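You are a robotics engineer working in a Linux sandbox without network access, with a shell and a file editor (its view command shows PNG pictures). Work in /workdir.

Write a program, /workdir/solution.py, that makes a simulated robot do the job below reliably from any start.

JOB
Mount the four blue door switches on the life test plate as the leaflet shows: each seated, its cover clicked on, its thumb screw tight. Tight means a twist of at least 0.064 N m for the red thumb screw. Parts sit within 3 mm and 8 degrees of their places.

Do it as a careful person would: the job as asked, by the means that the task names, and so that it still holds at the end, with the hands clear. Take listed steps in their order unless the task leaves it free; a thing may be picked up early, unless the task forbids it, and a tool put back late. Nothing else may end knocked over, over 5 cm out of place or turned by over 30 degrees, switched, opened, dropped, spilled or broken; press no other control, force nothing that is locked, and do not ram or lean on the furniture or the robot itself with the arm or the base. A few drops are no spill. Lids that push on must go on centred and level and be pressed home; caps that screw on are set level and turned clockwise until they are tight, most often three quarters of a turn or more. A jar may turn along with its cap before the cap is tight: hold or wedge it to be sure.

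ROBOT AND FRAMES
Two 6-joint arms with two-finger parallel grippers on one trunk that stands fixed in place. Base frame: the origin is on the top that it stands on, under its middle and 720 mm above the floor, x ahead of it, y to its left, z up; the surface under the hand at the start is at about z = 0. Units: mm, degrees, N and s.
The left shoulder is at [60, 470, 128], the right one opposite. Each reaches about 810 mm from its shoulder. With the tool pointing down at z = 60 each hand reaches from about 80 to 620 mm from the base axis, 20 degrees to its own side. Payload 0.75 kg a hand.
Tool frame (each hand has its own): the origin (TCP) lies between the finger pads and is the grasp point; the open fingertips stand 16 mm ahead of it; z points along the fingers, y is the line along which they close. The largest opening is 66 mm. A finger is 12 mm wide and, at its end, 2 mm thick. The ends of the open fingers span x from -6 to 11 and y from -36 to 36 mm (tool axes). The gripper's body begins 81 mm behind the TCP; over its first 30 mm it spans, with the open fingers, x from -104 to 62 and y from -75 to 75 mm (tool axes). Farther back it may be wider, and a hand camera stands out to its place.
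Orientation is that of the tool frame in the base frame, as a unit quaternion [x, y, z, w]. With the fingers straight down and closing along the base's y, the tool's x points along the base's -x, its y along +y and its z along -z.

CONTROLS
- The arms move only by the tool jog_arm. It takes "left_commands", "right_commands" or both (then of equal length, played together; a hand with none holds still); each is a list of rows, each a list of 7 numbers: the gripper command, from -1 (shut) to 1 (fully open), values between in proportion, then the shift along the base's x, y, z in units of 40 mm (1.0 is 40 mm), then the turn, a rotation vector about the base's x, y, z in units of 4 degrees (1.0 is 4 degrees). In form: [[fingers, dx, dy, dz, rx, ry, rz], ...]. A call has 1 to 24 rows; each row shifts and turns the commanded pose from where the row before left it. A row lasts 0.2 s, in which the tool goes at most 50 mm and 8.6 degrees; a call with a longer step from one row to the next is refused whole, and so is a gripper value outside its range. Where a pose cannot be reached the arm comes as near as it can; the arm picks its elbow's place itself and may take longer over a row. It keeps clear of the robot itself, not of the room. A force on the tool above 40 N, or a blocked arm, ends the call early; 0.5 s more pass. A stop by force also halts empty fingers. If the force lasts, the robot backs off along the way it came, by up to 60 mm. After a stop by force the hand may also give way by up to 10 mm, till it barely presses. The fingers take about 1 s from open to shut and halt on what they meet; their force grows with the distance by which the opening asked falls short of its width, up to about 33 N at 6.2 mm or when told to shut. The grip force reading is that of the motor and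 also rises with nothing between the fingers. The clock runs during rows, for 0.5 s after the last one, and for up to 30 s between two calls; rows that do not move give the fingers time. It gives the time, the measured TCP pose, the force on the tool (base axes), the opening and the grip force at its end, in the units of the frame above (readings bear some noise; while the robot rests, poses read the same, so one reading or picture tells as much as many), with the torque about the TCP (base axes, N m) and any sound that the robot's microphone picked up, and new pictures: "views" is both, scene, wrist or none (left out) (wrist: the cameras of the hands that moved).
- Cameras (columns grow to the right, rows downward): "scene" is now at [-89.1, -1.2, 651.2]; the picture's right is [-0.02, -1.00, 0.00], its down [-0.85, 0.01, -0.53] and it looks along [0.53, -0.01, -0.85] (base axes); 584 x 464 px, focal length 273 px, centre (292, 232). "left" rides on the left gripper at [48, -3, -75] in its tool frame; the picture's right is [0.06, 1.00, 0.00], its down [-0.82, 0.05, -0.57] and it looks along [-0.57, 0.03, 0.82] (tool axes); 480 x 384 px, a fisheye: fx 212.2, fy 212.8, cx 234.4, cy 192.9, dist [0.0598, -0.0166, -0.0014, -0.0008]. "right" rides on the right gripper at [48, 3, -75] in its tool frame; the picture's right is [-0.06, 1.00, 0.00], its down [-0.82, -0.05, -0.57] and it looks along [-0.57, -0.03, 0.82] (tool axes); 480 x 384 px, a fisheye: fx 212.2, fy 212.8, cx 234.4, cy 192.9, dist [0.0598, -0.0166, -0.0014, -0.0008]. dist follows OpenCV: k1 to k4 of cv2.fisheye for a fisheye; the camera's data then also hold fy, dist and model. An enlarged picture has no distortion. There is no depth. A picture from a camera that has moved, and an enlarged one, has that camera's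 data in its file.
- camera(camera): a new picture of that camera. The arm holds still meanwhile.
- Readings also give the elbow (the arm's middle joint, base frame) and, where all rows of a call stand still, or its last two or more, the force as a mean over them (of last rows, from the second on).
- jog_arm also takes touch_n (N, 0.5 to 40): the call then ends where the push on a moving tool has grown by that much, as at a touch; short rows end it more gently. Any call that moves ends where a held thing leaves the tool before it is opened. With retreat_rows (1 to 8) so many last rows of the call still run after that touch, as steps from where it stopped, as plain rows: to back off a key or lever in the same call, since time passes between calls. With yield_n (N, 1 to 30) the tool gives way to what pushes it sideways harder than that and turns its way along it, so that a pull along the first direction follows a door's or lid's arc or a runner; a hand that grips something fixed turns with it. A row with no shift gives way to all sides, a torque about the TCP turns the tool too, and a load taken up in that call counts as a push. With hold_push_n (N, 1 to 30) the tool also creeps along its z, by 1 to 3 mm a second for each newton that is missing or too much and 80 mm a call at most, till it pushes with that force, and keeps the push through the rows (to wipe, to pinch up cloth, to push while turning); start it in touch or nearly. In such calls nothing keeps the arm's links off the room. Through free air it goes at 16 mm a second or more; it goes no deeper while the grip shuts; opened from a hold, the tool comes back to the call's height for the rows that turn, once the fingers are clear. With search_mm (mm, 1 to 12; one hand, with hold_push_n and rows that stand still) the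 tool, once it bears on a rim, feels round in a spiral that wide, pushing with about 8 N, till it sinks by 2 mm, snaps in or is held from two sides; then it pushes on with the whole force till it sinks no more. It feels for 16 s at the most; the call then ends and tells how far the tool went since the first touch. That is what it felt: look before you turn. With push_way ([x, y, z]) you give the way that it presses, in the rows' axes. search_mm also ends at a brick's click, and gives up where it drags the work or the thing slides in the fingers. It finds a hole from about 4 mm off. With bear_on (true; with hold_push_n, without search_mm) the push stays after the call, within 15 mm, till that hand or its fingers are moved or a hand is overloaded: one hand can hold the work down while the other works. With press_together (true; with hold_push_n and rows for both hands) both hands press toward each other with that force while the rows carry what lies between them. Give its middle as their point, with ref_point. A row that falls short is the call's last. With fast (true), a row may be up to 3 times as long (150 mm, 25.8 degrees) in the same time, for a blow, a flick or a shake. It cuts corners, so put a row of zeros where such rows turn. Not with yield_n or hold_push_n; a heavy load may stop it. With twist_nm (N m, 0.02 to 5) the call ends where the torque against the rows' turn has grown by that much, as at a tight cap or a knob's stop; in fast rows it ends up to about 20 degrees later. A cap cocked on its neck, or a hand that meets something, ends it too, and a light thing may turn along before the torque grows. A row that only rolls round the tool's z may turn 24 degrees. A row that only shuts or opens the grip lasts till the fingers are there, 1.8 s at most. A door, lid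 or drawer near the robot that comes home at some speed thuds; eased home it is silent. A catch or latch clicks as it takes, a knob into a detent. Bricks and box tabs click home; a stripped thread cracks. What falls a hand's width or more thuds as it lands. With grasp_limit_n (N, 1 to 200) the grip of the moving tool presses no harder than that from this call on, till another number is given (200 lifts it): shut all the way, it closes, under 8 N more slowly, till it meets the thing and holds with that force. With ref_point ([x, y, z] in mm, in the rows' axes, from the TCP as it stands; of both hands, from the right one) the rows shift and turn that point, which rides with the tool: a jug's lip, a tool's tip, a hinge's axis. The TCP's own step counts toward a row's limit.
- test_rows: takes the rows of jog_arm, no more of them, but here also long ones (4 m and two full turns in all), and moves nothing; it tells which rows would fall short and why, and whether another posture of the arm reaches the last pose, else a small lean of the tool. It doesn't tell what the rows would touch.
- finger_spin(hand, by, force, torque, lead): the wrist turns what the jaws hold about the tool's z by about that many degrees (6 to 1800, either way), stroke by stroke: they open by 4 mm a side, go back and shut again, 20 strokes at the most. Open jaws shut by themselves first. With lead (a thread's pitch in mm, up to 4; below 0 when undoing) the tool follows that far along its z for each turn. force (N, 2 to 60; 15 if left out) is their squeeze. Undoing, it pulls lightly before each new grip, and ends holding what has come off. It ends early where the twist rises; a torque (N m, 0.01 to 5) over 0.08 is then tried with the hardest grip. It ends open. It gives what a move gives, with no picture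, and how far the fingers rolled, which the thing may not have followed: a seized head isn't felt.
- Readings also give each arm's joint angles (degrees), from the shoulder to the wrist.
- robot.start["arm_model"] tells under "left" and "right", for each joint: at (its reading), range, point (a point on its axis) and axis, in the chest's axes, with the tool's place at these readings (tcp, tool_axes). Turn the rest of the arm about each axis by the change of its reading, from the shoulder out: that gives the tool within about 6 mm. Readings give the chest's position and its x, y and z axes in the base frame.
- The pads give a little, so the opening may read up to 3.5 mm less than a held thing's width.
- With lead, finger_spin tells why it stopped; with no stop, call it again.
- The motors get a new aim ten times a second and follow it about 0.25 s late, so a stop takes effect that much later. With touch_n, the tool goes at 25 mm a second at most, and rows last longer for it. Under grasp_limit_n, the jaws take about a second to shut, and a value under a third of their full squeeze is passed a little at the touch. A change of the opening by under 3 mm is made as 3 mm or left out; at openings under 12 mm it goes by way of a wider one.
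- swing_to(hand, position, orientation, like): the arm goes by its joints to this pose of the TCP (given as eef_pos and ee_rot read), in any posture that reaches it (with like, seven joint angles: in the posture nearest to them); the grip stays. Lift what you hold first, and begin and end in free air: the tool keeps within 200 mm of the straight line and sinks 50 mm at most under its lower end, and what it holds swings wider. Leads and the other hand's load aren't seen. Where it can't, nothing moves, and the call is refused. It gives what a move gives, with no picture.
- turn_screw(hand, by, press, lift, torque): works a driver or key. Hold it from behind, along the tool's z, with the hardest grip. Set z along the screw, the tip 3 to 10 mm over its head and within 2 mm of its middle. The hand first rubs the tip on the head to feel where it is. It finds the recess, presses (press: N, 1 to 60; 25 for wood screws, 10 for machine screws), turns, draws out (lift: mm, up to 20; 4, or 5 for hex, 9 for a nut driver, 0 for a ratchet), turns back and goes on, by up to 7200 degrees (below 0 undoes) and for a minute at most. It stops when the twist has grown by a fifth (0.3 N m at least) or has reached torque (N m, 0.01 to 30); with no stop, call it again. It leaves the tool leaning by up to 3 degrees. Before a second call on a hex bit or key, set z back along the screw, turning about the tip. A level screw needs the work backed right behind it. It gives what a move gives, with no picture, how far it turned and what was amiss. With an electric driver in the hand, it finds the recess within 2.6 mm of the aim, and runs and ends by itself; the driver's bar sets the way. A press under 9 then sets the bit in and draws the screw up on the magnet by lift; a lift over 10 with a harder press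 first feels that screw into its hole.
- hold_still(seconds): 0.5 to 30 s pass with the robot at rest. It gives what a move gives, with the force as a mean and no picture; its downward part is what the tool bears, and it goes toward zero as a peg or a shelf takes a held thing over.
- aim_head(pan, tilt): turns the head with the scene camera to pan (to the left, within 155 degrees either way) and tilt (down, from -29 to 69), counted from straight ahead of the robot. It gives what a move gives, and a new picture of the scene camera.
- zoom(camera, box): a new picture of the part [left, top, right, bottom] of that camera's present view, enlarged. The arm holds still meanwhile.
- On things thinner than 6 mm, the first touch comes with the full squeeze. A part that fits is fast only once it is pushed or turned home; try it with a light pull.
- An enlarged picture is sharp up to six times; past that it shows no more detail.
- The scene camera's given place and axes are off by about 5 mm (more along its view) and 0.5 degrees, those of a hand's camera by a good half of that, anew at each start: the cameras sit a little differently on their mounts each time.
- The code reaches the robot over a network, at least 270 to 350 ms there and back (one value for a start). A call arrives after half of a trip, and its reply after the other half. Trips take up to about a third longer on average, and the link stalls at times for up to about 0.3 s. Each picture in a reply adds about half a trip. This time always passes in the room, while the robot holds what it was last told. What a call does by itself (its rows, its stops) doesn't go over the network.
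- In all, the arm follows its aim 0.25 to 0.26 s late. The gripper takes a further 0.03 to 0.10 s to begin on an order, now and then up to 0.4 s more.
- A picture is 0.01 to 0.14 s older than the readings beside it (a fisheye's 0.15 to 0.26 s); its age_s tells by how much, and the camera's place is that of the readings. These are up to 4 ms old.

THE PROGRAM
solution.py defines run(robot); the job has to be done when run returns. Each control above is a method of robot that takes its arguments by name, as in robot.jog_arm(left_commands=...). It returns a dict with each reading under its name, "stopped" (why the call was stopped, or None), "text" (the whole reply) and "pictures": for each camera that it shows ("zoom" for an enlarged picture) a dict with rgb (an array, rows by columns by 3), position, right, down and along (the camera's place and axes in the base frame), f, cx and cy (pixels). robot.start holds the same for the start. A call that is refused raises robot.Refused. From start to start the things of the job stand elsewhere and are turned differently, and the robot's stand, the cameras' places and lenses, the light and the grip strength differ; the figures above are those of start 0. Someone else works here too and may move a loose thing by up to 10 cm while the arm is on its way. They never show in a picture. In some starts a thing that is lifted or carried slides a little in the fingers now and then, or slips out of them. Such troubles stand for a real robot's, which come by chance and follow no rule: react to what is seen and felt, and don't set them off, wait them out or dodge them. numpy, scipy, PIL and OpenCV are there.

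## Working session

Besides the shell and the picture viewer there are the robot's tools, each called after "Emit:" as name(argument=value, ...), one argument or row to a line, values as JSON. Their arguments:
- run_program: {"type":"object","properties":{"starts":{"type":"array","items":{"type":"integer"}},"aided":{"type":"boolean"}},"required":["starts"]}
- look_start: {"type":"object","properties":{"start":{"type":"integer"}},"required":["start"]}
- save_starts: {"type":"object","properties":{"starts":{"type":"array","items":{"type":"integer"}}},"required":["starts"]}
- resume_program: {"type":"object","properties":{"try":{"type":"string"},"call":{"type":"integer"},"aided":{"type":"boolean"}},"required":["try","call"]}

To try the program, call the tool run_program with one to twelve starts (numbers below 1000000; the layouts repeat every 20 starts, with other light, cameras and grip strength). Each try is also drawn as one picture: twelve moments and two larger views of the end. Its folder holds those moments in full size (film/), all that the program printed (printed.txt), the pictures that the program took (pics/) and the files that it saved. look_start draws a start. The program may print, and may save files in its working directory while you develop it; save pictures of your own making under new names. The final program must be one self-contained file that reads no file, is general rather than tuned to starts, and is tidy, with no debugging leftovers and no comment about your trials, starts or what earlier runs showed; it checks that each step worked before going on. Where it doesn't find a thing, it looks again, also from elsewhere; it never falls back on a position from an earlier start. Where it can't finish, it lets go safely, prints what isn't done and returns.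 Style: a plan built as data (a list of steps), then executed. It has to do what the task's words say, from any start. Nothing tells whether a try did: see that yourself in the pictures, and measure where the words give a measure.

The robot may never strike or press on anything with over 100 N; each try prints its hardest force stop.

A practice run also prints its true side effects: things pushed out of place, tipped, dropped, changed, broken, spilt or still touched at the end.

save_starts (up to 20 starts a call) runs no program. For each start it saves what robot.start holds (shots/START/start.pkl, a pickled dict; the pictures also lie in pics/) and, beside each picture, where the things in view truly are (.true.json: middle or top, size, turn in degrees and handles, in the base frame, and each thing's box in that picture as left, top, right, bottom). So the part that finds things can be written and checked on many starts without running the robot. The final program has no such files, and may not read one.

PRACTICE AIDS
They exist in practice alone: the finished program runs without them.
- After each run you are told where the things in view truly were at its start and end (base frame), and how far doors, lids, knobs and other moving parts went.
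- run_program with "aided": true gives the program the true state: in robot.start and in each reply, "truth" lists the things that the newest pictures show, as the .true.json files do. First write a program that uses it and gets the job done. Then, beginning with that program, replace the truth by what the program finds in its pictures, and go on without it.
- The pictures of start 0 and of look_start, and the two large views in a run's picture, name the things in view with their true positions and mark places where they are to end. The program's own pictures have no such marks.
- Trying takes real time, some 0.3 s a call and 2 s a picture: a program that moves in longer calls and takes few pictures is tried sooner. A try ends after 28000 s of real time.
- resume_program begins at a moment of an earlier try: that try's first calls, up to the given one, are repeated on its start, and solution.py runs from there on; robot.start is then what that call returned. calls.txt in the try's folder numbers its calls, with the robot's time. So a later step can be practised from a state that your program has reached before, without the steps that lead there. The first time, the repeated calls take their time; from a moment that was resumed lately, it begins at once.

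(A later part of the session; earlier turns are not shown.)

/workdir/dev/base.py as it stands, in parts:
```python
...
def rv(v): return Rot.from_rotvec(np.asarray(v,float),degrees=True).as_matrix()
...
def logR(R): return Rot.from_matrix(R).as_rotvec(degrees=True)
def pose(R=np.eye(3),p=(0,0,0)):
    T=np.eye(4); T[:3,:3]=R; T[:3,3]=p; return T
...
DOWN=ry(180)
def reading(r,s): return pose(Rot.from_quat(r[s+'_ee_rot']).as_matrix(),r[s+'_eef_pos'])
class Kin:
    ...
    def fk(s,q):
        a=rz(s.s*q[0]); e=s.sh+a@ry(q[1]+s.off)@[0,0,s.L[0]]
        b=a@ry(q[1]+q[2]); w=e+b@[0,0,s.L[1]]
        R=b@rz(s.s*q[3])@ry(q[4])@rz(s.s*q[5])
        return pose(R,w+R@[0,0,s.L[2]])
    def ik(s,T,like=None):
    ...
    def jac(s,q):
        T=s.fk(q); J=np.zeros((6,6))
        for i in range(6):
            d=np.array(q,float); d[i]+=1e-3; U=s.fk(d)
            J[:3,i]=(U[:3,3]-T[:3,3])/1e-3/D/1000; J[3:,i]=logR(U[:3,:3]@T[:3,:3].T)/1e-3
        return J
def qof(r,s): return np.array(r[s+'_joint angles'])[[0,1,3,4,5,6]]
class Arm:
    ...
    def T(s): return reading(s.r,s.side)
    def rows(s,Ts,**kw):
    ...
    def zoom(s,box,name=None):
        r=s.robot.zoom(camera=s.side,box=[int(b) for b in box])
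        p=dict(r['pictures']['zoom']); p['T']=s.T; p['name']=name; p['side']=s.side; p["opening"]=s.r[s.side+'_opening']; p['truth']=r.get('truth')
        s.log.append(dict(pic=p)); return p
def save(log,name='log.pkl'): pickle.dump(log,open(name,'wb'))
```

View /workdir/pics/a.png

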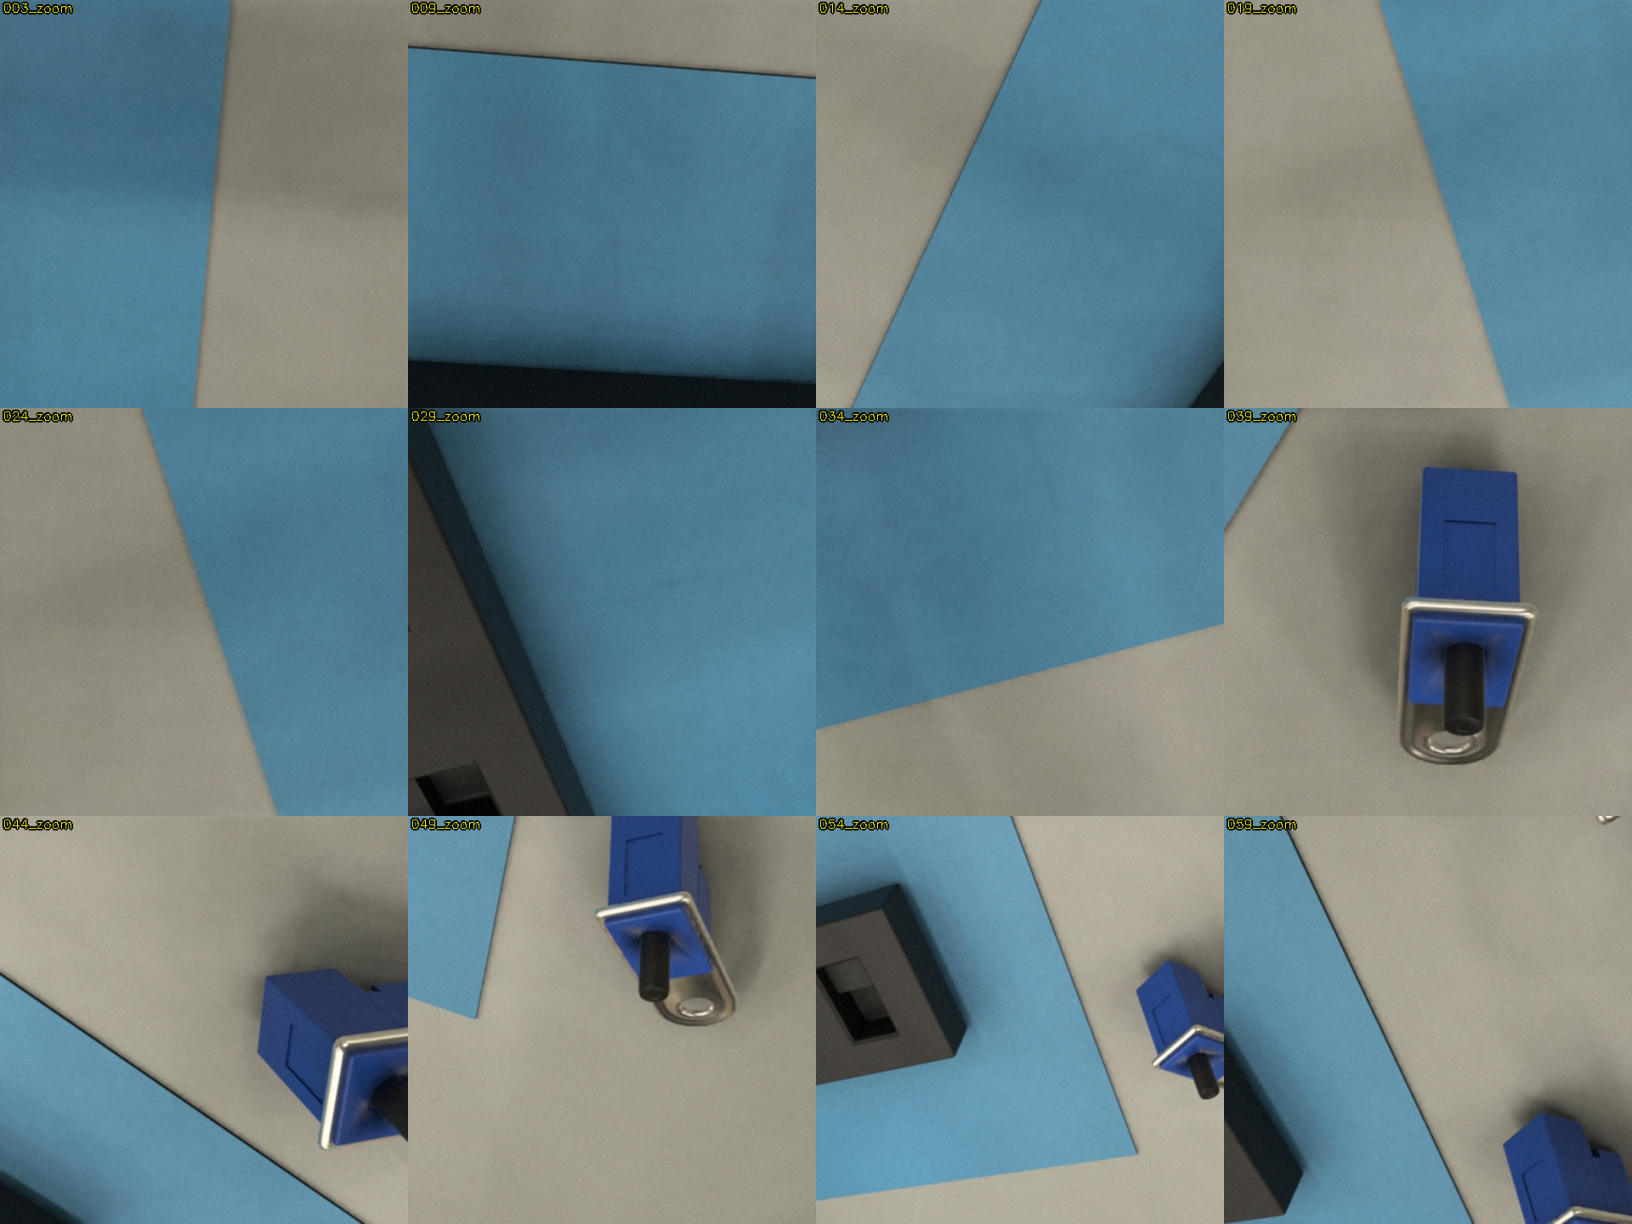

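View /workdir/pics/b.png

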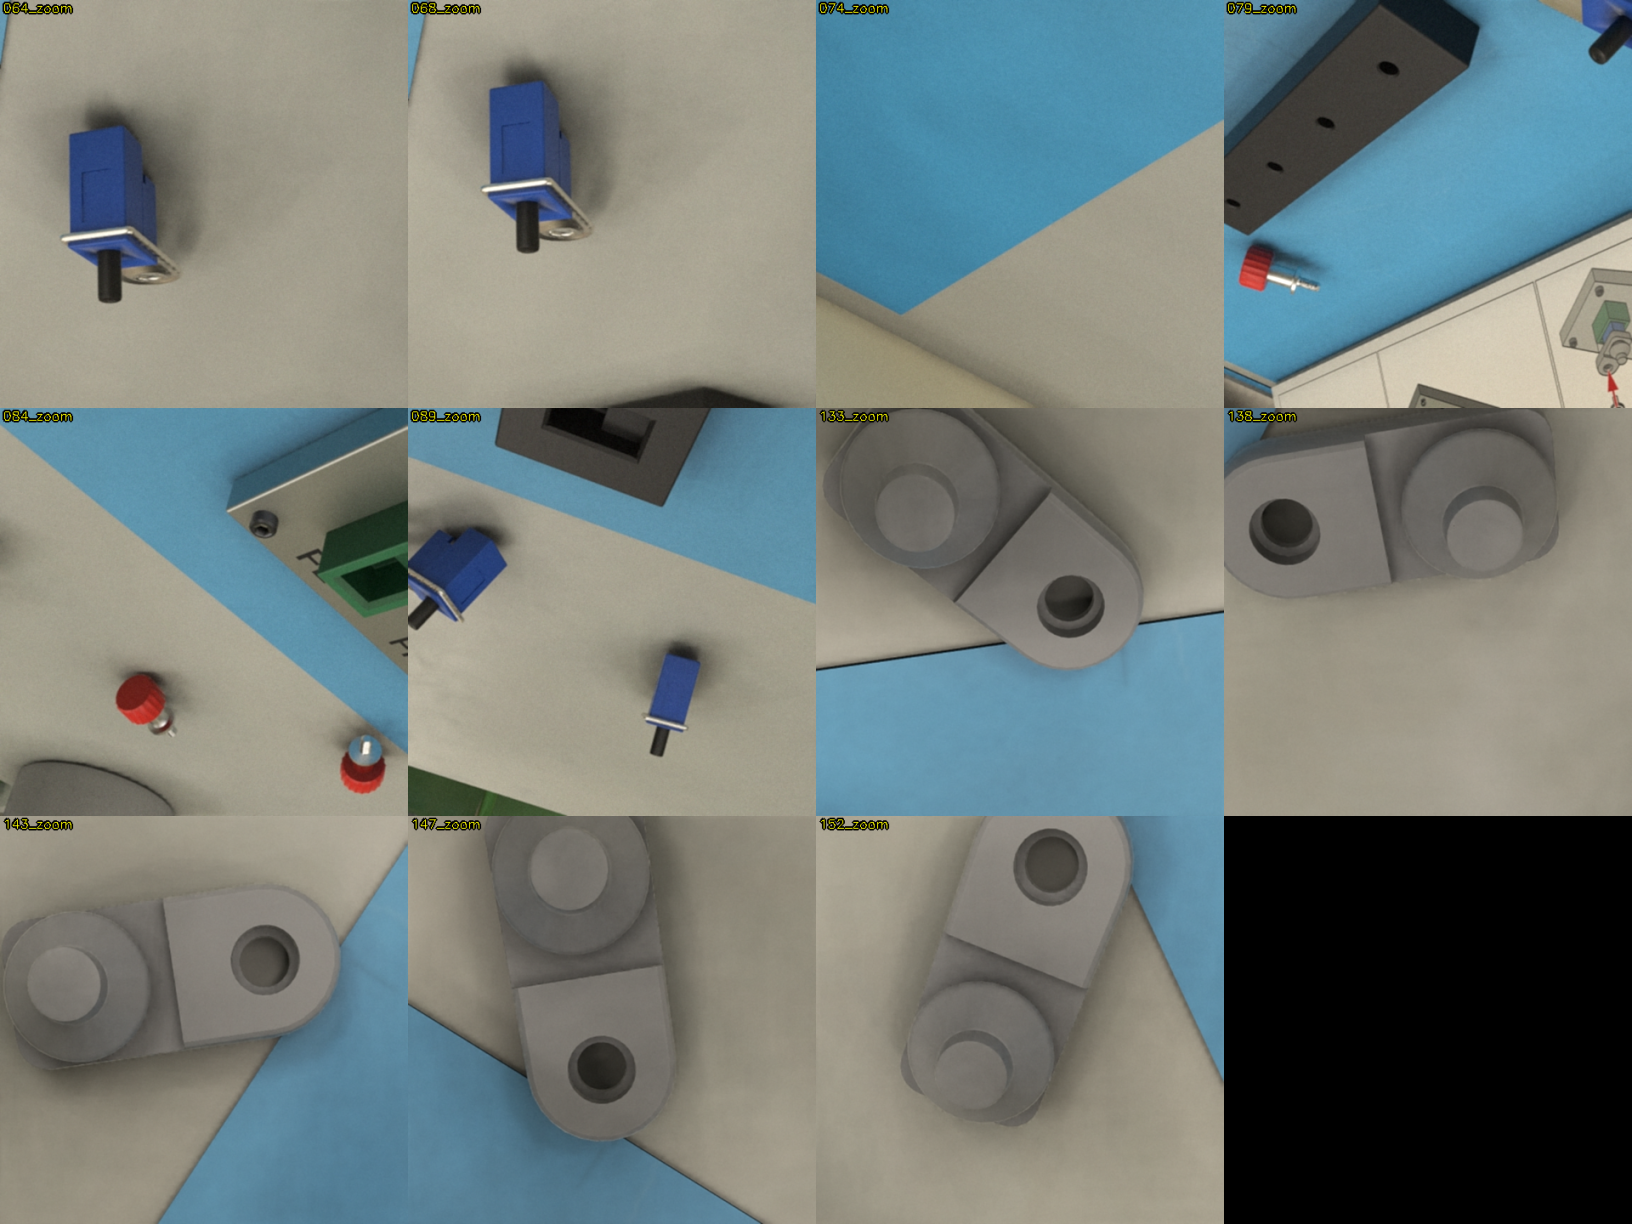

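```bash
cd /workdir; cat > dev/an1.py <<'E'
import sys; sys.path.insert(0,'/workdir/dev')
from base import *
np.set_printoptions(precision=2,suppress=True,linewidth=200)
log=pickle.load(open(sys.argv[1],'rb'))
for i,e in enumerate(log):
    if 'r' not in e: continue
    s=e['side']; k=Kin(s); r=e['r']; T=reading(r,s); q=qof(r,s); qc=k.ik(e['cmd'])
    extra=[l for l in r['text'].split('\n') if not any(l.startswith(x) for x in ('clock','left_','right_','chest','head','left joints','right joints'))]
    print(i,q,'fk',k.fk(q)[:3,3]-T[:3,3],'dp',T[:3,3]-e['cmd'][:3,3],'dq',None if qc is None else qc-k.ik(T),extra)
E
python3 dev/an1.py runs/005_start0/log.pkl | cut -c1-330 | awk 'NR<45 || NR>88'
```

```text
0 [ 26.3  -6.8 116.    0.   70.5  26. ] fk [ 0.39 -0.55  0.24] dp [-1.9 -0.1  4.4] dq [-0.2   0.82 -0.    0.05 -0.46  0.01] []
1 [ 26.2  -0.5 123.8   0.1  56.4  25.8] fk [ 0.28 -0.36 -0.09] dp [-1.  -0.4  4.2] dq [-0.11  0.83 -0.07 -0.07 -0.36  0.15] []
3 [ 26.1  -5.7 117.2   0.1  69.8  25.8] fk [ 0.41  0.04 -0.22] dp [-5.1  1.7 -6.9] dq [-0.08 -0.29 -1.1  -0.1   0.16  0.3 ] []
4 [ 25.7  -5.9 116.3   1.   71.2 -64.4] fk [ 0.01 -0.21 -0.29] dp [-5.1  1.2 -1.3] dq [ 0.39 -0.13 -0.14 -0.97 -1.27  0.39] []
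5 [ 25.6   0.1 123.    0.9  57.7 -65. ] fk [ 0.28  0.47 -0.4 ] dp [-0.7 -0.4  4.8] dq [ 0.43  0.22  0.82 -1.02 -1.71  0.98] []
7 [ 25.6  -5.5 116.9   1.   70.6 -65. ] fk [ 0.13  0.07 -0.15] dp [-6.   1.9 -6.5] dq [ 0.42 -0.53 -0.77 -0.96 -0.6   0.92] []
8 [  25.6   -5.4  115.7    0.2   71.9 -133.8] fk [ 0.56  0.33 -0.12] dp [-3.6  3.2 -1.2] dq [ 0.39 -0.67  0.47 -0.23 -2.04 -0.16] []
9 [  25.6    0.6  122.6    0.2   58.2 -134. ] fk [ 0.47  0.13 -0.15] dp [0.2 1.7 3.6] dq [ 0.48 -0.3   1.19 -0.32 -2.24  0.03] []
11 [  25.7   -4.8  116.     0.2   71.7 -134. ] fk [ 0.89 -0.45  0.14] dp [-5.   3.9 -6.1] dq [ 0.37 -1.19  0.03 -0.19 -1.81 -0.08] []
12 [  26.1   -5.   115.7   -0.4   72.  -175.2] fk [ 0.45 -0.13  0.27] dp [-4.1  3.2 -3.7] dq [ -0.08  -1.07   0.39   0.46  -2.05 271.22] ['left hand out of reach, approached as far as the arm can: row 6 (row 6: joint 6 at its end (1 is at the shoulder); short by 1.0 mm and 4.0 degrees)']
13 [  26.2    0.3  122.7   -0.6   58.2 -175.2] fk [ 0.43 -0.33  0.14] dp [-0.4  1.5  4.5] dq [ -0.11  -0.04   1.07   0.59  -2.24 271.14] []
15 [  26.2   -4.8  116.1   -0.6   71.5 -175.2] fk [ 0.24 -0.23  0.04] dp [-4.2  3.6 -6.5] dq [ -0.08  -1.31   0.07   0.54  -1.64 271.3 ] []
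16 [  26.2   -4.8  116.    -0.6   71.7 -175.2] fk [ 0.4  -0.36 -0.15] dp [-11.93 -13.71  -8.58] dq [-18.84   2.01  -0.27  25.38   3.96 241.58] ['left hand out of reach, approached as far as the arm can: row 1 (row 1: joint 6 at its end (1 is at the shoulder); short by 5.0 mm and 6.0 degrees)']
17 [  26.5    0.1  122.9   -0.5   57.9 -175.2] fk [ 0.69 -0.45  0.43] dp [ -8.93 -17.61   1.62] dq [-19.17   3.84  -0.22  27.6    5.27 234.95] []
19 [  26.5   -5.   116.1   -0.5   71.5 -175.2] fk [ 0.5  -0.27 -0.  ] dp [-12.73 -15.61  -8.18] dq [-19.11   2.2   -0.38  25.2    4.17 241.48] []
20 [ 32.7  -5.2 115.6   0.1  70.2  10.5] fk [ 0.19 -0.05  0.24] dp [ -8.67 -15.09  -5.08] dq [ 11.51   4.19  -2.05 -23.86   7.93 -72.13] []
21 [ 32.7   0.  123.1   0.2  56.2  10.6] fk [ 0.22 -0.39 -0.12] dp [ -7.07 -16.09   1.82] dq [ 11.59   5.72  -2.69 -25.86   9.54 -66.15] []
23 [ 32.7  -5.2 116.3   0.2  69.9  10.7] fk [ 0.34 -0.07 -0.17] dp [-11.27 -13.89  -8.08] dq [ 11.52   4.3   -2.78 -23.99   8.24 -72.31] []
24 [ 30.1  -2.5 112.2  -0.8  71.3  98. ] fk [ 0.21 -0.12  0.05] dp [-12.51 -17.57  -3.28] dq [ -4.8   15.81 -17.59   1.78  25.72 -95.89] []
25 [ 30.1   3.4 118.8  -0.8  58.   98.3] fk [ 0.13 -0.58 -0.24] dp [ -8.21 -19.87   1.82] dq [ -4.78  15.27 -17.57   1.88  27.02 -96.38] []
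27 [ 30.   -1.6 112.3  -0.8  71.   98.3] fk [ 0.42 -0.77  0.22] dp [-12.01 -16.67  -9.08] dq [ -4.68  14.98 -17.8    1.88  26.05 -96.22] []
28 [ 54.1 -19.2 129.6  -0.5  71.  175.3] fk [ 0.03 -0.44  0.24] dp [  1.57 -16.48   0.82] dq [ -22.67    2.66    1.7    23.21    6.95 -119.22] ['left hand out of reach, approached as far as the arm can: row 7 (row 7: joint 6 at its end (1 is at the shoulder); short by 7.0 mm and 2.0 degrees)']
29 [ 54.1 -12.9 138.5  -0.4  55.3 175.5] fk [ 0.15 -0.21  0.01] dp [ -0.13 -15.38   3.72] dq [ -22.66    5.      0.35   25.32    7.93 -126.22] []
31 [ 54.1 -19.2 131.2  -0.4  70.3 175.5] fk [ 0.24 -0.04 -0.07] dp [ -2.53 -12.08  -6.58] dq [ -22.74    2.7     0.13   23.07    7.66 -119.45] []
32 [ 59.2 -20.5 130.9  -1.3  65.2  91.6] fk [ 0.55 -0.62  0.77] dp [  0.64 -14.95  -1.69] dq [ -2.46  14.12 -11.54   0.98  21.65 -92.84] []
33 [ 59.2 -13.9 139.5  -1.1  49.5  91.2] fk [ 0.47 -0.62  0.14] dp [ -0.56 -15.15   2.61] dq [ -2.38  14.75 -12.96   0.67  23.06 -92.21] []
35 [ 59.2 -20.5 132.1  -1.1  64.9  91.2] fk [ 0.24 -0.33 -0.02] dp [ -2.36 -10.95  -6.99] dq [ -2.43  14.28 -12.72   0.76  22.04 -92.37] []
36 [ 69.1 -13.2 126.2 -13.2  77.1 174.9] fk [-0.04 -0.46 -0.22] dp [  3.7 -19.4  -5.1] dq [-12.68 -10.32   6.27  13.21  -6.02   3.5 ] ['left hand out of reach, approached as far as the arm can: row 10 (row 10: joint 6 at its end (1 is at the shoulder); short by 1.0 mm and 6.0 degrees)']
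37 [ 68.7 -11.2 127.8 -13.3  72.7 175.2] fk [ 0.03 -0.6   0.01] dp [  6.6 -24.   47.1] dq [-12.27  -5.01  13.64  13.29 -17.98   3.19] ['left hand out of reach, approached as far as the arm can: row 2 (row 2: joint 6 at its end (1 is at the shoulder); short by 24.0 mm and 1.0 degrees)']
39 [ 68.3 -15.2 118.9 -12.7  86.5 171.8] fk [ 0.36 -0.44 -0.02] dp [  6.8 -21.1  40.4] dq [-12.02  -8.38  13.57  12.77 -15.5    6.5 ] []
40 [ 76.4 -10.6 114.8 -15.2  79.2 145.6] fk [-0.22 -0.49 -0.27] dp [ 36.1 130.1  52.9] dq [  2.05  22.05 -17.61  15.2   -7.82 -67.28] ["left hand out of reach, approached as far as the arm can: row 6 (row 6: the arm would meet the robot's body; short by 14.0 mm and 8.0 degrees)"]
41 [ 76.4 -10.  115.5 -15.3  76.9 145.6] fk [-0.03 -0.58  0.01] dp [ 37.  125.2 115.8] dq [  1.92  26.9  -11.75  15.44 -17.6  -67.27] ["left hand out of reach, approached as far as the arm can: row 1 (row 1: the arm would meet the robot's body; short by 12.0 mm and 0.0 degrees)"]
43 [ 76.5 -10.  115.6 -15.3  76.9 145.6] fk [-0.51 -0.52 -0.09] dp [ 36.9 125.4  45.4] dq [  1.92  21.46 -18.48  15.44  -5.43 -67.3 ] ["left hand out of reach, approached as far as the arm can: row 1 (row 1: the arm would meet the robot's body; short by 21.0 mm and 0.0 degrees)"]
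44 [ 76.5 -10.  115.6 -15.3  76.9 145.6] fk [-0.41 -0.62  0.01] dp [ 36.8 125.5  45.3] dq [   1.9    21.47  -18.52   15.44   -5.41 -174.32] ["left hand out of reach, approached as far as the arm can: row 1 (row 1: the arm would meet the robot's body; short by 1.0 mm and 8.0 degrees)"]
45 [ 76.5  -5.3 124.7 -16.8  63.4 149.4] fk [-0.33 -0.89  0.27] dp [ 36.6 127.5  46.9] dq [   1.93   22.2   -21.     16.9    -4.05 -178.11] []
47 [ 76.5 -10.1 117.  -15.6  76.9 145.8] fk [-0.03 -0.64  0.46] dp [ 35.8 132.3  38.8] dq [   1.92   21.56  -19.97   15.61   -5.36 -174.53] []
48 [ 70.5   1.8 104.2  -7.2  93.4 175.2] fk [-0.22 -0.29 -0.08] dp [ 28.75 131.    43.61] dq [  -1.09   18.37  -17.21   22.88   -7.85 -125.82] ['left hand out of reach, approached as far as the arm can: row 6 (row 6: joint 6 at its end (1 is at the shoulder); short by 1.0 mm and 4.0 degrees)']
49 [ 70.    4.6 109.   -7.   85.  175.3] fk [ 0.71 -0.15  0.11] dp [ 30.75 128.1   71.21] dq [  -0.77   20.71  -15.89   23.22  -10.38 -129.17] ['left hand out of reach, approached as far as the arm can: row 3 (row 3: joint 6 at its end (1 is at the shoulder); short by 23.0 mm and 1.0 degrees)']
51 [ 70.    1.7 100.8  -6.9  97.7 174.2] fk [-0.01 -0.31 -0.26] dp [ 30.15 130.5   62.51] dq [  -0.69   18.51  -13.83   22.67  -12.14 -124.94] []
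52 [ 69.6   1.6 100.1  -6.5  98.5 175. ] fk [ 0.03 -0.83  0.2 ] dp [ 39.55 118.94  65.19] dq [  3.99   1.2   10.18  16.67 -43.92 -33.46] ['left hand out of reach, approached as far as the arm can: row 1 (row 1: joint 6 at its end (1 is at the shoulder); short by 2.0 mm and 5.0 degrees)']
53 [ 68.9   4.  106.9  -6.3  88.1 175.3] fk [ 0.26 -0.7   0.27] dp [ 43.25 117.34  84.29] dq [  4.71   5.42   9.85  18.65 -46.37 -37.1 ] ['left hand out of reach, approached as far as the arm can: row 3 (row 3: joint 6 at its end (1 is at the shoulder); short by 12.0 mm and 1.0 degrees)']
55 [ 68.8   1.7  98.6  -6.2 100.2 174.4] fk [ 0.32 -0.81 -0.28] dp [ 42.25 119.44  72.99] dq [  4.81   1.13  11.75  16.27 -45.71 -32.77] []
56 [ 50.2  -4.5 103.8 -32.1  67.9  92.7] fk [0.32 0.21 0.08] dp [ 44.2 114.9  76.4] dq [  1.15  21.86 -20.29  32.2   11.21 -41.36] []
57 [ 50.1  -1.7 113.6 -35.9  56.6 100.3] fk [ 0.32 -0.32 -0.36] dp [ 44.1 115.7  81.8] dq [  1.31  23.07 -22.16  35.97  10.62 -49.03] []
106 [ 68.9  13.8 106.7  -1.   59.6  69.2] fk [-0.02  0.49  0.09] dp [ 3.5 -0.6  3. ] dq [ 0.07  0.16  0.43  1.01 -0.62 -0.33] []
108 [ 68.9   9.4 101.   -1.   71.6  69.2] fk [ 0.25  0.39 -0.45] dp [ 1.5 -5.8 -9.5] dq [ 0.   -0.94 -0.66  1.05 -0.35 -0.35] []
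109 [ 68.6   8.7 100.7   0.6  71.8 -62.5] fk [0.17 0.66 0.58] dp [-1.1 -3.9 -4.4] dq [ 0.39 -0.32 -0.47 -0.68 -0.44  0.32] []
110 [ 68.5  13.5 107.    0.6  59.7 -62.7] fk [ 0.35  0.16 -0.25] dp [ 0.5 -1.2  4. ] dq [ 0.49  0.49  0.15 -0.8  -0.72  0.87] []
112 [ 68.5   9.1 101.4   0.7  71.4 -62.7] fk [ 0.41  0.71 -0.41] dp [-1.9 -6.3 -9.5] dq [ 0.43 -0.62 -1.1  -0.71 -0.19  0.64] []
113 [ 54.4   4.8 110.4  26.3  63.1  90.8] fk [ 0.39  0.37 -0.04] dp [ 0.81 -1.74 -4.95] dq [-0.24 -1.14  0.85  1.49 -1.18 -0.23] []
114 [ 54.3  10.4 116.7  30.4  51.7  84.2] fk [ 0.39  0.04 -0.09] dp [ 0.81 -1.84  2.65] dq [-0.2   0.32  0.54  1.77 -0.94 -1.51] []
116 [ 54.4   4.7 111.4  26.7  62.8  90.8] fk [-0.16  0.51  0.04] dp [-1.79 -4.74 -8.85] dq [-0.23 -0.94 -0.27  1.17 -0.62 -0.43] []
117 [63.7 22.3 83.2  7.7 93.3 22.4] fk [ 0.37  0.46 -0.09] dp [ 1.17 -4.88 -2.19] dq [ 0.44  0.51 -1.28  0.05  0.54 -0.07] []
118 [63.7 26.7 89.3  7.4 82.1 21. ] fk [-0.17  0.74  0.  ] dp [ 3.77 -3.78  1.61] dq [ 0.47  0.78 -0.83  0.51  0.51 -0.17] []
120 [63.7 23.5 83.3  7.3 93.1 21.7] fk [ 0.4   0.34 -0.25] dp [  2.27  -5.58 -11.09] dq [ 0.43 -0.7  -1.35  0.44  0.71  0.64] []
121 [ 66.9   2.9 109.    3.6  60.  174.7] fk [-0.03  0.47 -0.51] dp [ 6.04 -1.54 -3.59] dq [   5.25   -0.65    0.23   -9.5     0.02 -321.05] ['right hand out of reach, approached as far as the arm can: row 20 (row 20: joint 6 at its end (1 is at the shoulder); short by 2.0 mm and 6.0 degrees)']
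122 [ 66.8   8.1 116.2   4.1  46.6 174.2] fk [ 0.37  0.25 -0.09] dp [ 6.54 -2.14  1.31] dq [   5.28    0.39   -0.19  -11.11    0.51 -318.68] []
124 [ 66.9   3.3 109.7   3.6  59.5 174.9] fk [0.36 0.63 0.35] dp [  4.84  -3.74 -10.59] dq [   5.17   -1.04   -0.66   -9.44    0.74 -321.26] []
```

```bash
cd /workdir; cat >> dev/base.py <<'E'
def jline(A,q,mm=35,deg=8):
    q0=A.k.ik(A.cmd); n=1
    while True:
        Ts=[A.k.fk(q0+(q-q0)*t) for t in np.arange(0,n+1)/n]
        if all(np.linalg.norm(b[:3,3]-a[:3,3])<mm and np.linalg.norm(logR(b[:3,:3]@a[:3,:3].T))<deg for a,b in zip(Ts,Ts[1:])): return Ts[1:]
        n+=1
def jgo(A,T,hold=0,**kw):
    q=A.k.ik(T); assert q is not None and abs(q[5])<174 and q[4]<125,q
    return A.rows(jline(A,q)+[T]*hold,**kw)
E
cat > solution.py <<'E'
import sys; sys.path.insert(0,'/workdir/dev')
from base import *
def run(robot):
    log=[]; L=Arm(robot,'left',log); rng=np.random.default_rng(0)
    T0=pose(DOWN,[335,100,110]); jgo(L,T0,hold=2); q0=L.k.ik(T0)
    sg=np.array([1,1,-1,1,1,1.])
    for a in [*np.arange(0,3.1,.5),*np.arange(2.5,-3.1,-.5),*np.arange(-2.5,0.1,.5)]:
        L.rows([L.k.fk(q0+a*sg)]); log[-1]['tag']='hyst'
        L.zoom([145,60,325,240],'hyst')
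    for s in (1,2,4):
        L.r=robot.hold_still(seconds=s); log.append(dict(side='left',cmd=L.cmd,tag='hold',r={k:v for k,v in L.r.items() if k!='pictures'}))
    d=np.array([0.45,1.0,-1.0,1.2,1.3,0.9])
    for tag,amps in (('d1',np.linspace(2,.6,8)),('d2',np.repeat(np.linspace(1.6,.7,4),1)),('d3',np.linspace(3,.6,8)),('d4',np.linspace(1.5,.7,12))):
        for k in range(6):
            T=pose(rv(rng.normal(size=3)*3)@DOWN,np.array([335,100,110])+rng.normal(size=3)*12); q=L.k.ik(T)
            L.rows(jline(L,q)+[L.k.fk(q+d*a*(-1)**i) for i,a in enumerate(amps)]+[T]); log[-1]['tag']=tag
            if k<3: L.zoom([145,60,325,240],'dith')
    save(log)
E
```

```text
(no output)
```

Emit:
run_program(
  starts=[0,3],
)

```text
start 0: the program crashed; ended at 90 s after 73 calls; force stops 0; side effects: none; picture: runs/006_start0/film.png
truly, at the start (base frame, mm): blue door switch middle [144.0, 188.0, 8.0], turned -172.0 degrees; blue door switch middle [338.0, 334.0, 14.0], turned 157.0 degrees; blue door switch middle [440.0, 180.0, 8.0], turned -134.0 degrees; blue door switch middle [181.0, 288.0, 8.0], turned 122.0 degrees; grey switch cover middle [349.0, -103.0, 8.0], turned -22.0 degrees; red thumb screw middle [464.0, -62.0, 10.0], turned 23.0 degrees; grey switch cover middle [199.0, -109.0, 8.0], turned 41.0 degrees; red thumb screw middle [313.0, -226.0, 10.0], turned -30.0 degrees; grey switch cover middle [422.0, -143.0, 8.0], turned -11.0 degrees; red thumb screw middle [141.0, 76.0, 10.0], turned -107.0 degrees; grey switch cover middle [276.0, -162.0, 8.0], turned -32.0 degrees; red thumb screw middle [209.0, 10.0, 10.0], turned 51.0 degrees; black rubber boot middle [388.0, -570.0, 11.0], turned -90.0 degrees; leaflet middle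 [587.0, -470.0, 133.0], turned -90.0 degrees; coil spring middle [373.0, -319.0, 23.0], turned -90.0 degrees; brown switch housing middle [290.0, -568.0, 18.0], turned -78.0 degrees
truly, at the end (base frame, mm): blue door switch middle [144.0, 188.0, 8.0], turned -172.0 degrees; blue door switch middle [338.0, 334.0, 14.0], turned 157.0 degrees; blue door switch middle [440.0, 180.0, 8.0], turned -134.0 degrees; blue door switch middle [181.0, 288.0, 8.0], turned 122.0 degrees; grey switch cover middle [349.0, -103.0, 8.0], turned -22.0 degrees; red thumb screw middle [464.0, -62.0, 10.0], turned 23.0 degrees; grey switch cover middle [199.0, -109.0, 8.0], turned 41.0 degrees; red thumb screw middle [313.0, -226.0, 10.0], turned -30.0 degrees; grey switch cover middle [422.0, -143.0, 8.0], turned -11.0 degrees; red thumb screw middle [141.0, 76.0, 10.0], turned -107.0 degrees; grey switch cover middle [276.0, -162.0, 8.0], turned -32.0 degrees; red thumb screw middle [209.0, 10.0, 10.0], turned 51.0 degrees; screw holder middle [418.0, 50.0, 8.0], turned -90.0 degrees; switch plunger middle [442.0, 181.0, 32.0], slid to 0.0 (shut 0.0, open 8.0); switch carrier middle [343.0, 250.0, 8.0], turned -90.0 degrees; switch plunger middle [147.0, 188.0, 32.0], slid to 0.0 (shut 0.0, open 8.0)
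truly, parts that move: switch plunger slides from 0 (shut) to 8 (open) mm: 0 at the start, 0 to 0 on the way, 0 at the end; boot tip slides from 0 (shut) to 4 (open) mm: 0 at the start, 0 to 0 on the way, 0 at the end
Traceback (most recent call last):
  File "solution.py", line 16, in run
    L.rows(jline(L,q)+[L.k.fk(q+d*a*(-1)**i) for i,a in enumerate(amps)]+[T]); log[-1]['tag']=tag
    ~~~~~~^^^^^^^^^^^^^^^^^^^^^^^^^^^^^^^^^^^^^^^^^^^^^^^^^^^^^^^^^^^^^^^^^^^
  File "/workdir/dev/base.py", line 51, in rows
    s.r=s.robot.jog_arm(**{s.side+'_commands':[[float(x) for x in r] for r in rows[i:i+24]]},**kw)
        ~~~~~~~~~~~~~~~^^^^^^^^^^^^^^^^^^^^^^^^^^^^^^^^^^^^^^^^^^^^^^^^^^^^^^^^^^^^^^^^^^^^^^^^^^^
Refused: row 3 steps farther than a row can; nothing moved

start 3: the program crashed; ended at 88 s after 73 calls; force stops 0; side effects: none; picture: runs/006_start3/film.png
truly, at the start (base frame, mm): blue door switch middle [359.0, 351.0, 8.0], turned 25.0 degrees; blue door switch middle [244.0, 60.0, 14.0], turned 21.0 degrees; blue door switch middle [183.0, 275.0, 8.0], turned -43.0 degrees; blue door switch middle [207.0, 169.0, 8.0], turned -59.0 degrees; grey switch cover middle [355.0, -155.0, 8.0], turned -162.0 degrees; red thumb screw middle [431.0, -153.0, 10.0], turned -46.0 degrees; grey switch cover middle [270.0, -109.0, 8.0], turned 90.0 degrees; red thumb screw middle [441.0, 189.0, 10.0], turned -176.0 degrees; grey switch cover middle [517.0, -214.0, 8.0], turned -146.0 degrees; red thumb screw middle [176.0, 92.0, 10.0], turned -99.0 degrees; grey switch cover middle [169.0, -159.0, 8.0], turned -18.0 degrees; red thumb screw middle [446.0, -73.0, 10.0], turned -55.0 degrees; black rubber boot middle [388.0, -570.0, 11.0],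 turned -90.0 degrees; leaflet middle [587.0, -470.0, 133.0], turned -90.0 degrees; brown switch housing middle [290.0, -568.0, 18.0], turned -78.0 degrees; coil spring middle [373.0, -319.0, 23.0], turned -90.0 degrees
truly, at the end (base frame, mm): blue door switch middle [359.0, 351.0, 8.0], turned 25.0 degrees; blue door switch middle [244.0, 60.0, 14.0], turned 21.0 degrees; blue door switch middle [183.0, 275.0, 8.0], turned -43.0 degrees; blue door switch middle [207.0, 169.0, 8.0], turned -59.0 degrees; grey switch cover middle [355.0, -155.0, 8.0], turned -162.0 degrees; red thumb screw middle [431.0, -153.0, 10.0], turned -46.0 degrees; grey switch cover middle [270.0, -109.0, 8.0], turned 90.0 degrees; red thumb screw middle [441.0, 189.0, 10.0], turned -176.0 degrees; grey switch cover middle [517.0, -214.0, 8.0], turned -146.0 degrees; red thumb screw middle [176.0, 92.0, 10.0], turned -99.0 degrees; grey switch cover middle [169.0, -159.0, 8.0], turned -18.0 degrees; red thumb screw middle [446.0, -73.0, 10.0], turned -55.0 degrees; screw holder middle [418.0, 50.0, 8.0], turned -90.0 degrees; switch carrier middle [343.0, 250.0, 8.0], turned -90.0 degrees; black rubber boot middle [388.0, -570.0, 11.0], turned -90.0 degrees; leaflet middle [587.0, -470.0, 133.0], turned -90.0 degrees
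Traceback (most recent call last):
  File "solution.py", line 16, in run
    L.rows(jline(L,q)+[L.k.fk(q+d*a*(-1)**i) for i,a in enumerate(amps)]+[T]); log[-1]['tag']=tag
    ~~~~~~^^^^^^^^^^^^^^^^^^^^^^^^^^^^^^^^^^^^^^^^^^^^^^^^^^^^^^^^^^^^^^^^^^^
  File "/workdir/dev/base.py", line 51, in rows
    s.r=s.robot.jog_arm(**{s.side+'_commands':[[float(x) for x in r] for r in rows[i:i+24]]},**kw)
        ~~~~~~~~~~~~~~~^^^^^^^^^^^^^^^^^^^^^^^^^^^^^^^^^^^^^^^^^^^^^^^^^^^^^^^^^^^^^^^^^^^^^^^^^^^
Refused: row 3 steps farther than a row can; nothing moved
```

```bash
cd /workdir; ls -l --time-style=full-iso runs/006*/ runs/007*/ | grep -E "solution|log.pkl|runs"; cat > dev/an1.py <<'E'
import sys; sys.path.insert(0,'/workdir/dev')
from base import *
np.set_printoptions(precision=2,suppress=True,linewidth=200,floatmode='fixed',sign=' ')
log=pickle.load(open(sys.argv[1],'rb'))
for i,e in enumerate(log):
    if 'r' not in e: continue
    s=e['side']; k=Kin(s); r=e['r']; T=reading(r,s); q=k.ik(T); qc=k.ik(e['cmd'])
    tau=k.jac(q).T@np.r_[r[s+'_contact_force'],r[s+'_moment']]
    print(e.get('tag'),'dp',T[:3,3]-e['cmd'][:3,3],'dq',qc-q,'tau',tau)
E
python3 dev/an1.py runs/006_start0/log.pkl;  python3 dev/an1.py runs/007_start3/log.pkl
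```

```text
runs/006_start0/:
-rw-r--r-- 1 agent agent    1091 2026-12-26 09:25:18.798797760 +0000 solution.py
runs/006_start3/:
-rw-r--r-- 1 agent agent    1091 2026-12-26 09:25:18.916922425 +0000 solution.pyls: cannot access 'runs/007*/': No such file or directory
Traceback (most recent call last):
  File "/workdir/dev/an1.py", line 4, in <module>
    log=pickle.load(open(sys.argv[1],'rb'))
                    ~~~~^^^^^^^^^^^^^^^^^^
FileNotFoundError: [Errno 2] No such file or directory: 'runs/006_start0/log.pkl'
Traceback (most recent call last):
  File "/workdir/dev/an1.py", line 4, in <module>
    log=pickle.load(open(sys.argv[1],'rb'))
                    ~~~~^^^^^^^^^^^^^^^^^^
FileNotFoundError: [Errno 2] No such file or directory: 'runs/007_start3/log.pkl'
```

```bash
cd /workdir; cat > solution.py <<'E'
import sys; sys.path.insert(0,'/workdir/dev')
from base import *
def run(robot):
    log=[]
    try: go(robot,log)
    finally: save(log)
def go(robot,log):
    L=Arm(robot,'left',log); rng=np.random.default_rng(0)
    T0=pose(DOWN,[335,100,110]); jgo(L,T0,hold=2); q0=L.k.ik(T0)
    sg=np.array([1,1,-1,1,1,1.])
    for a in [*np.arange(0,3.1,.5),*np.arange(2.5,-3.1,-.5),*np.arange(-2.5,0.1,.5)]:
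        L.rows([L.k.fk(q0+a*sg)]); log[-1]['tag']='hyst'
        L.zoom([145,60,325,240],'hyst')
    for s in (1,2,4):
        L.r=robot.hold_still(seconds=s); log.append(dict(side='left',cmd=L.cmd,tag='hold',r={k:v for k,v in L.r.items() if k!='pictures'}))
    d=np.array([0.45,1.0,-1.0,1.2,1.3,0.9])
    for tag,amps in (('d1',np.linspace(2,.6,8)),('d2',np.repeat(np.linspace(1.6,.7,4),1)),('d4',np.linspace(1.5,.7,12))):
        for k in range(6):
            T=pose(rv(rng.normal(size=3)*3)@DOWN,np.array([335,100,110])+rng.normal(size=3)*12); q=L.k.ik(T)
            L.rows(jline(L,q)+[L.k.fk(q+d*a*(-1)**i) for i,a in enumerate(amps)]+[T]); log[-1]['tag']=tag
            if k<3: L.zoom([145,60,325,240],'dith')
E
```

```text
(no output)
```

Emit:
run_program(
  starts=[0,3],
)

```text
start 0: the program ran to its end; ended at 113 s after 81 calls; force stops 0; side effects: none; picture: runs/007_start0/film.png
truly, at the start (base frame, mm): blue door switch middle [144.0, 188.0, 8.0], turned -172.0 degrees; blue door switch middle [338.0, 334.0, 14.0], turned 157.0 degrees; blue door switch middle [440.0, 180.0, 8.0], turned -134.0 degrees; blue door switch middle [181.0, 288.0, 8.0], turned 122.0 degrees; grey switch cover middle [349.0, -103.0, 8.0], turned -22.0 degrees; red thumb screw middle [464.0, -62.0, 10.0], turned 23.0 degrees; grey switch cover middle [199.0, -109.0, 8.0], turned 41.0 degrees; red thumb screw middle [313.0, -226.0, 10.0], turned -30.0 degrees; grey switch cover middle [422.0, -143.0, 8.0], turned -11.0 degrees; red thumb screw middle [141.0, 76.0, 10.0], turned -107.0 degrees; grey switch cover middle [276.0, -162.0, 8.0], turned -32.0 degrees; red thumb screw middle [209.0, 10.0, 10.0], turned 51.0 degrees; black rubber boot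 middle [388.0, -570.0, 11.0], turned -90.0 degrees; leaflet middle [587.0, -470.0, 133.0], turned -90.0 degrees; coil spring middle [373.0, -319.0, 23.0], turned -90.0 degrees; brown switch housing middle [290.0, -568.0, 18.0], turned -78.0 degrees
truly, at the end (base frame, mm): blue door switch middle [144.0, 188.0, 8.0], turned -172.0 degrees; blue door switch middle [338.0, 334.0, 14.0], turned 157.0 degrees; blue door switch middle [440.0, 180.0, 8.0], turned -134.0 degrees; blue door switch middle [181.0, 288.0, 8.0], turned 122.0 degrees; grey switch cover middle [349.0, -103.0, 8.0], turned -22.0 degrees; red thumb screw middle [464.0, -62.0, 10.0], turned 23.0 degrees; grey switch cover middle [199.0, -109.0, 8.0], turned 41.0 degrees; red thumb screw middle [313.0, -226.0, 10.0], turned -30.0 degrees; grey switch cover middle [422.0, -143.0, 8.0], turned -11.0 degrees; red thumb screw middle [141.0, 76.0, 10.0], turned -107.0 degrees; grey switch cover middle [276.0, -162.0, 8.0], turned -32.0 degrees; red thumb screw middle [209.0, 10.0, 10.0], turned 51.0 degrees; screw holder middle [418.0, 50.0, 8.0], turned -90.0 degrees; switch carrier middle [343.0, 250.0, 8.0], turned -90.0 degrees; switch plunger middle [147.0, 188.0, 32.0], slid to 0.0 (shut 0.0, open 8.0); boot tip middle [337.0, -98.0, 18.0], slid to 0.0 (shut 0.0, open 4.0)
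truly, parts that move: switch plunger slides from 0 (shut) to 8 (open) mm: 0 at the start, 0 to 0 on the way, 0 at the end; boot tip slides from 0 (shut) to 4 (open) mm: 0 at the start, 0 to 0 on the way, 0 at the end

start 3: the program ran to its end; ended at 112 s after 81 calls; force stops 0; side effects: none; picture: runs/007_start3/film.png
truly, at the start (base frame, mm): blue door switch middle [359.0, 351.0, 8.0], turned 25.0 degrees; blue door switch middle [244.0, 60.0, 14.0], turned 21.0 degrees; blue door switch middle [183.0, 275.0, 8.0], turned -43.0 degrees; blue door switch middle [207.0, 169.0, 8.0], turned -59.0 degrees; grey switch cover middle [355.0, -155.0, 8.0], turned -162.0 degrees; red thumb screw middle [431.0, -153.0, 10.0], turned -46.0 degrees; grey switch cover middle [270.0, -109.0, 8.0], turned 90.0 degrees; red thumb screw middle [441.0, 189.0, 10.0], turned -176.0 degrees; grey switch cover middle [517.0, -214.0, 8.0], turned -146.0 degrees; red thumb screw middle [176.0, 92.0, 10.0], turned -99.0 degrees; grey switch cover middle [169.0, -159.0, 8.0], turned -18.0 degrees; red thumb screw middle [446.0, -73.0, 10.0], turned -55.0 degrees; black rubber boot middle [388.0, -570.0, 11.0], turned -90.0 degrees; leaflet middle [587.0, -470.0, 133.0], turned -90.0 degrees; brown switch housing middle [290.0, -568.0, 18.0], turned -78.0 degrees; coil spring middle [373.0, -319.0, 23.0], turned -90.0 degrees
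truly, at the end (base frame, mm): blue door switch middle [359.0, 351.0, 8.0], turned 25.0 degrees; blue door switch middle [244.0, 60.0, 14.0], turned 21.0 degrees; blue door switch middle [183.0, 275.0, 8.0], turned -43.0 degrees; blue door switch middle [207.0, 169.0, 8.0], turned -59.0 degrees; grey switch cover middle [355.0, -155.0, 8.0], turned -162.0 degrees; red thumb screw middle [431.0, -153.0, 10.0], turned -46.0 degrees; grey switch cover middle [270.0, -109.0, 8.0], turned 90.0 degrees; red thumb screw middle [441.0, 189.0, 10.0], turned -176.0 degrees; grey switch cover middle [517.0, -214.0, 8.0], turned -146.0 degrees; red thumb screw middle [176.0, 92.0, 10.0], turned -99.0 degrees; grey switch cover middle [169.0, -159.0, 8.0], turned -18.0 degrees; red thumb screw middle [446.0, -73.0, 10.0], turned -55.0 degrees; screw holder middle [418.0, 50.0, 8.0], turned -90.0 degrees; switch carrier middle [343.0, 250.0, 8.0], turned -90.0 degrees; black rubber boot middle [388.0, -570.0, 11.0], turned -90.0 degrees; leaflet middle [587.0, -470.0, 133.0], turned -90.0 degrees
```

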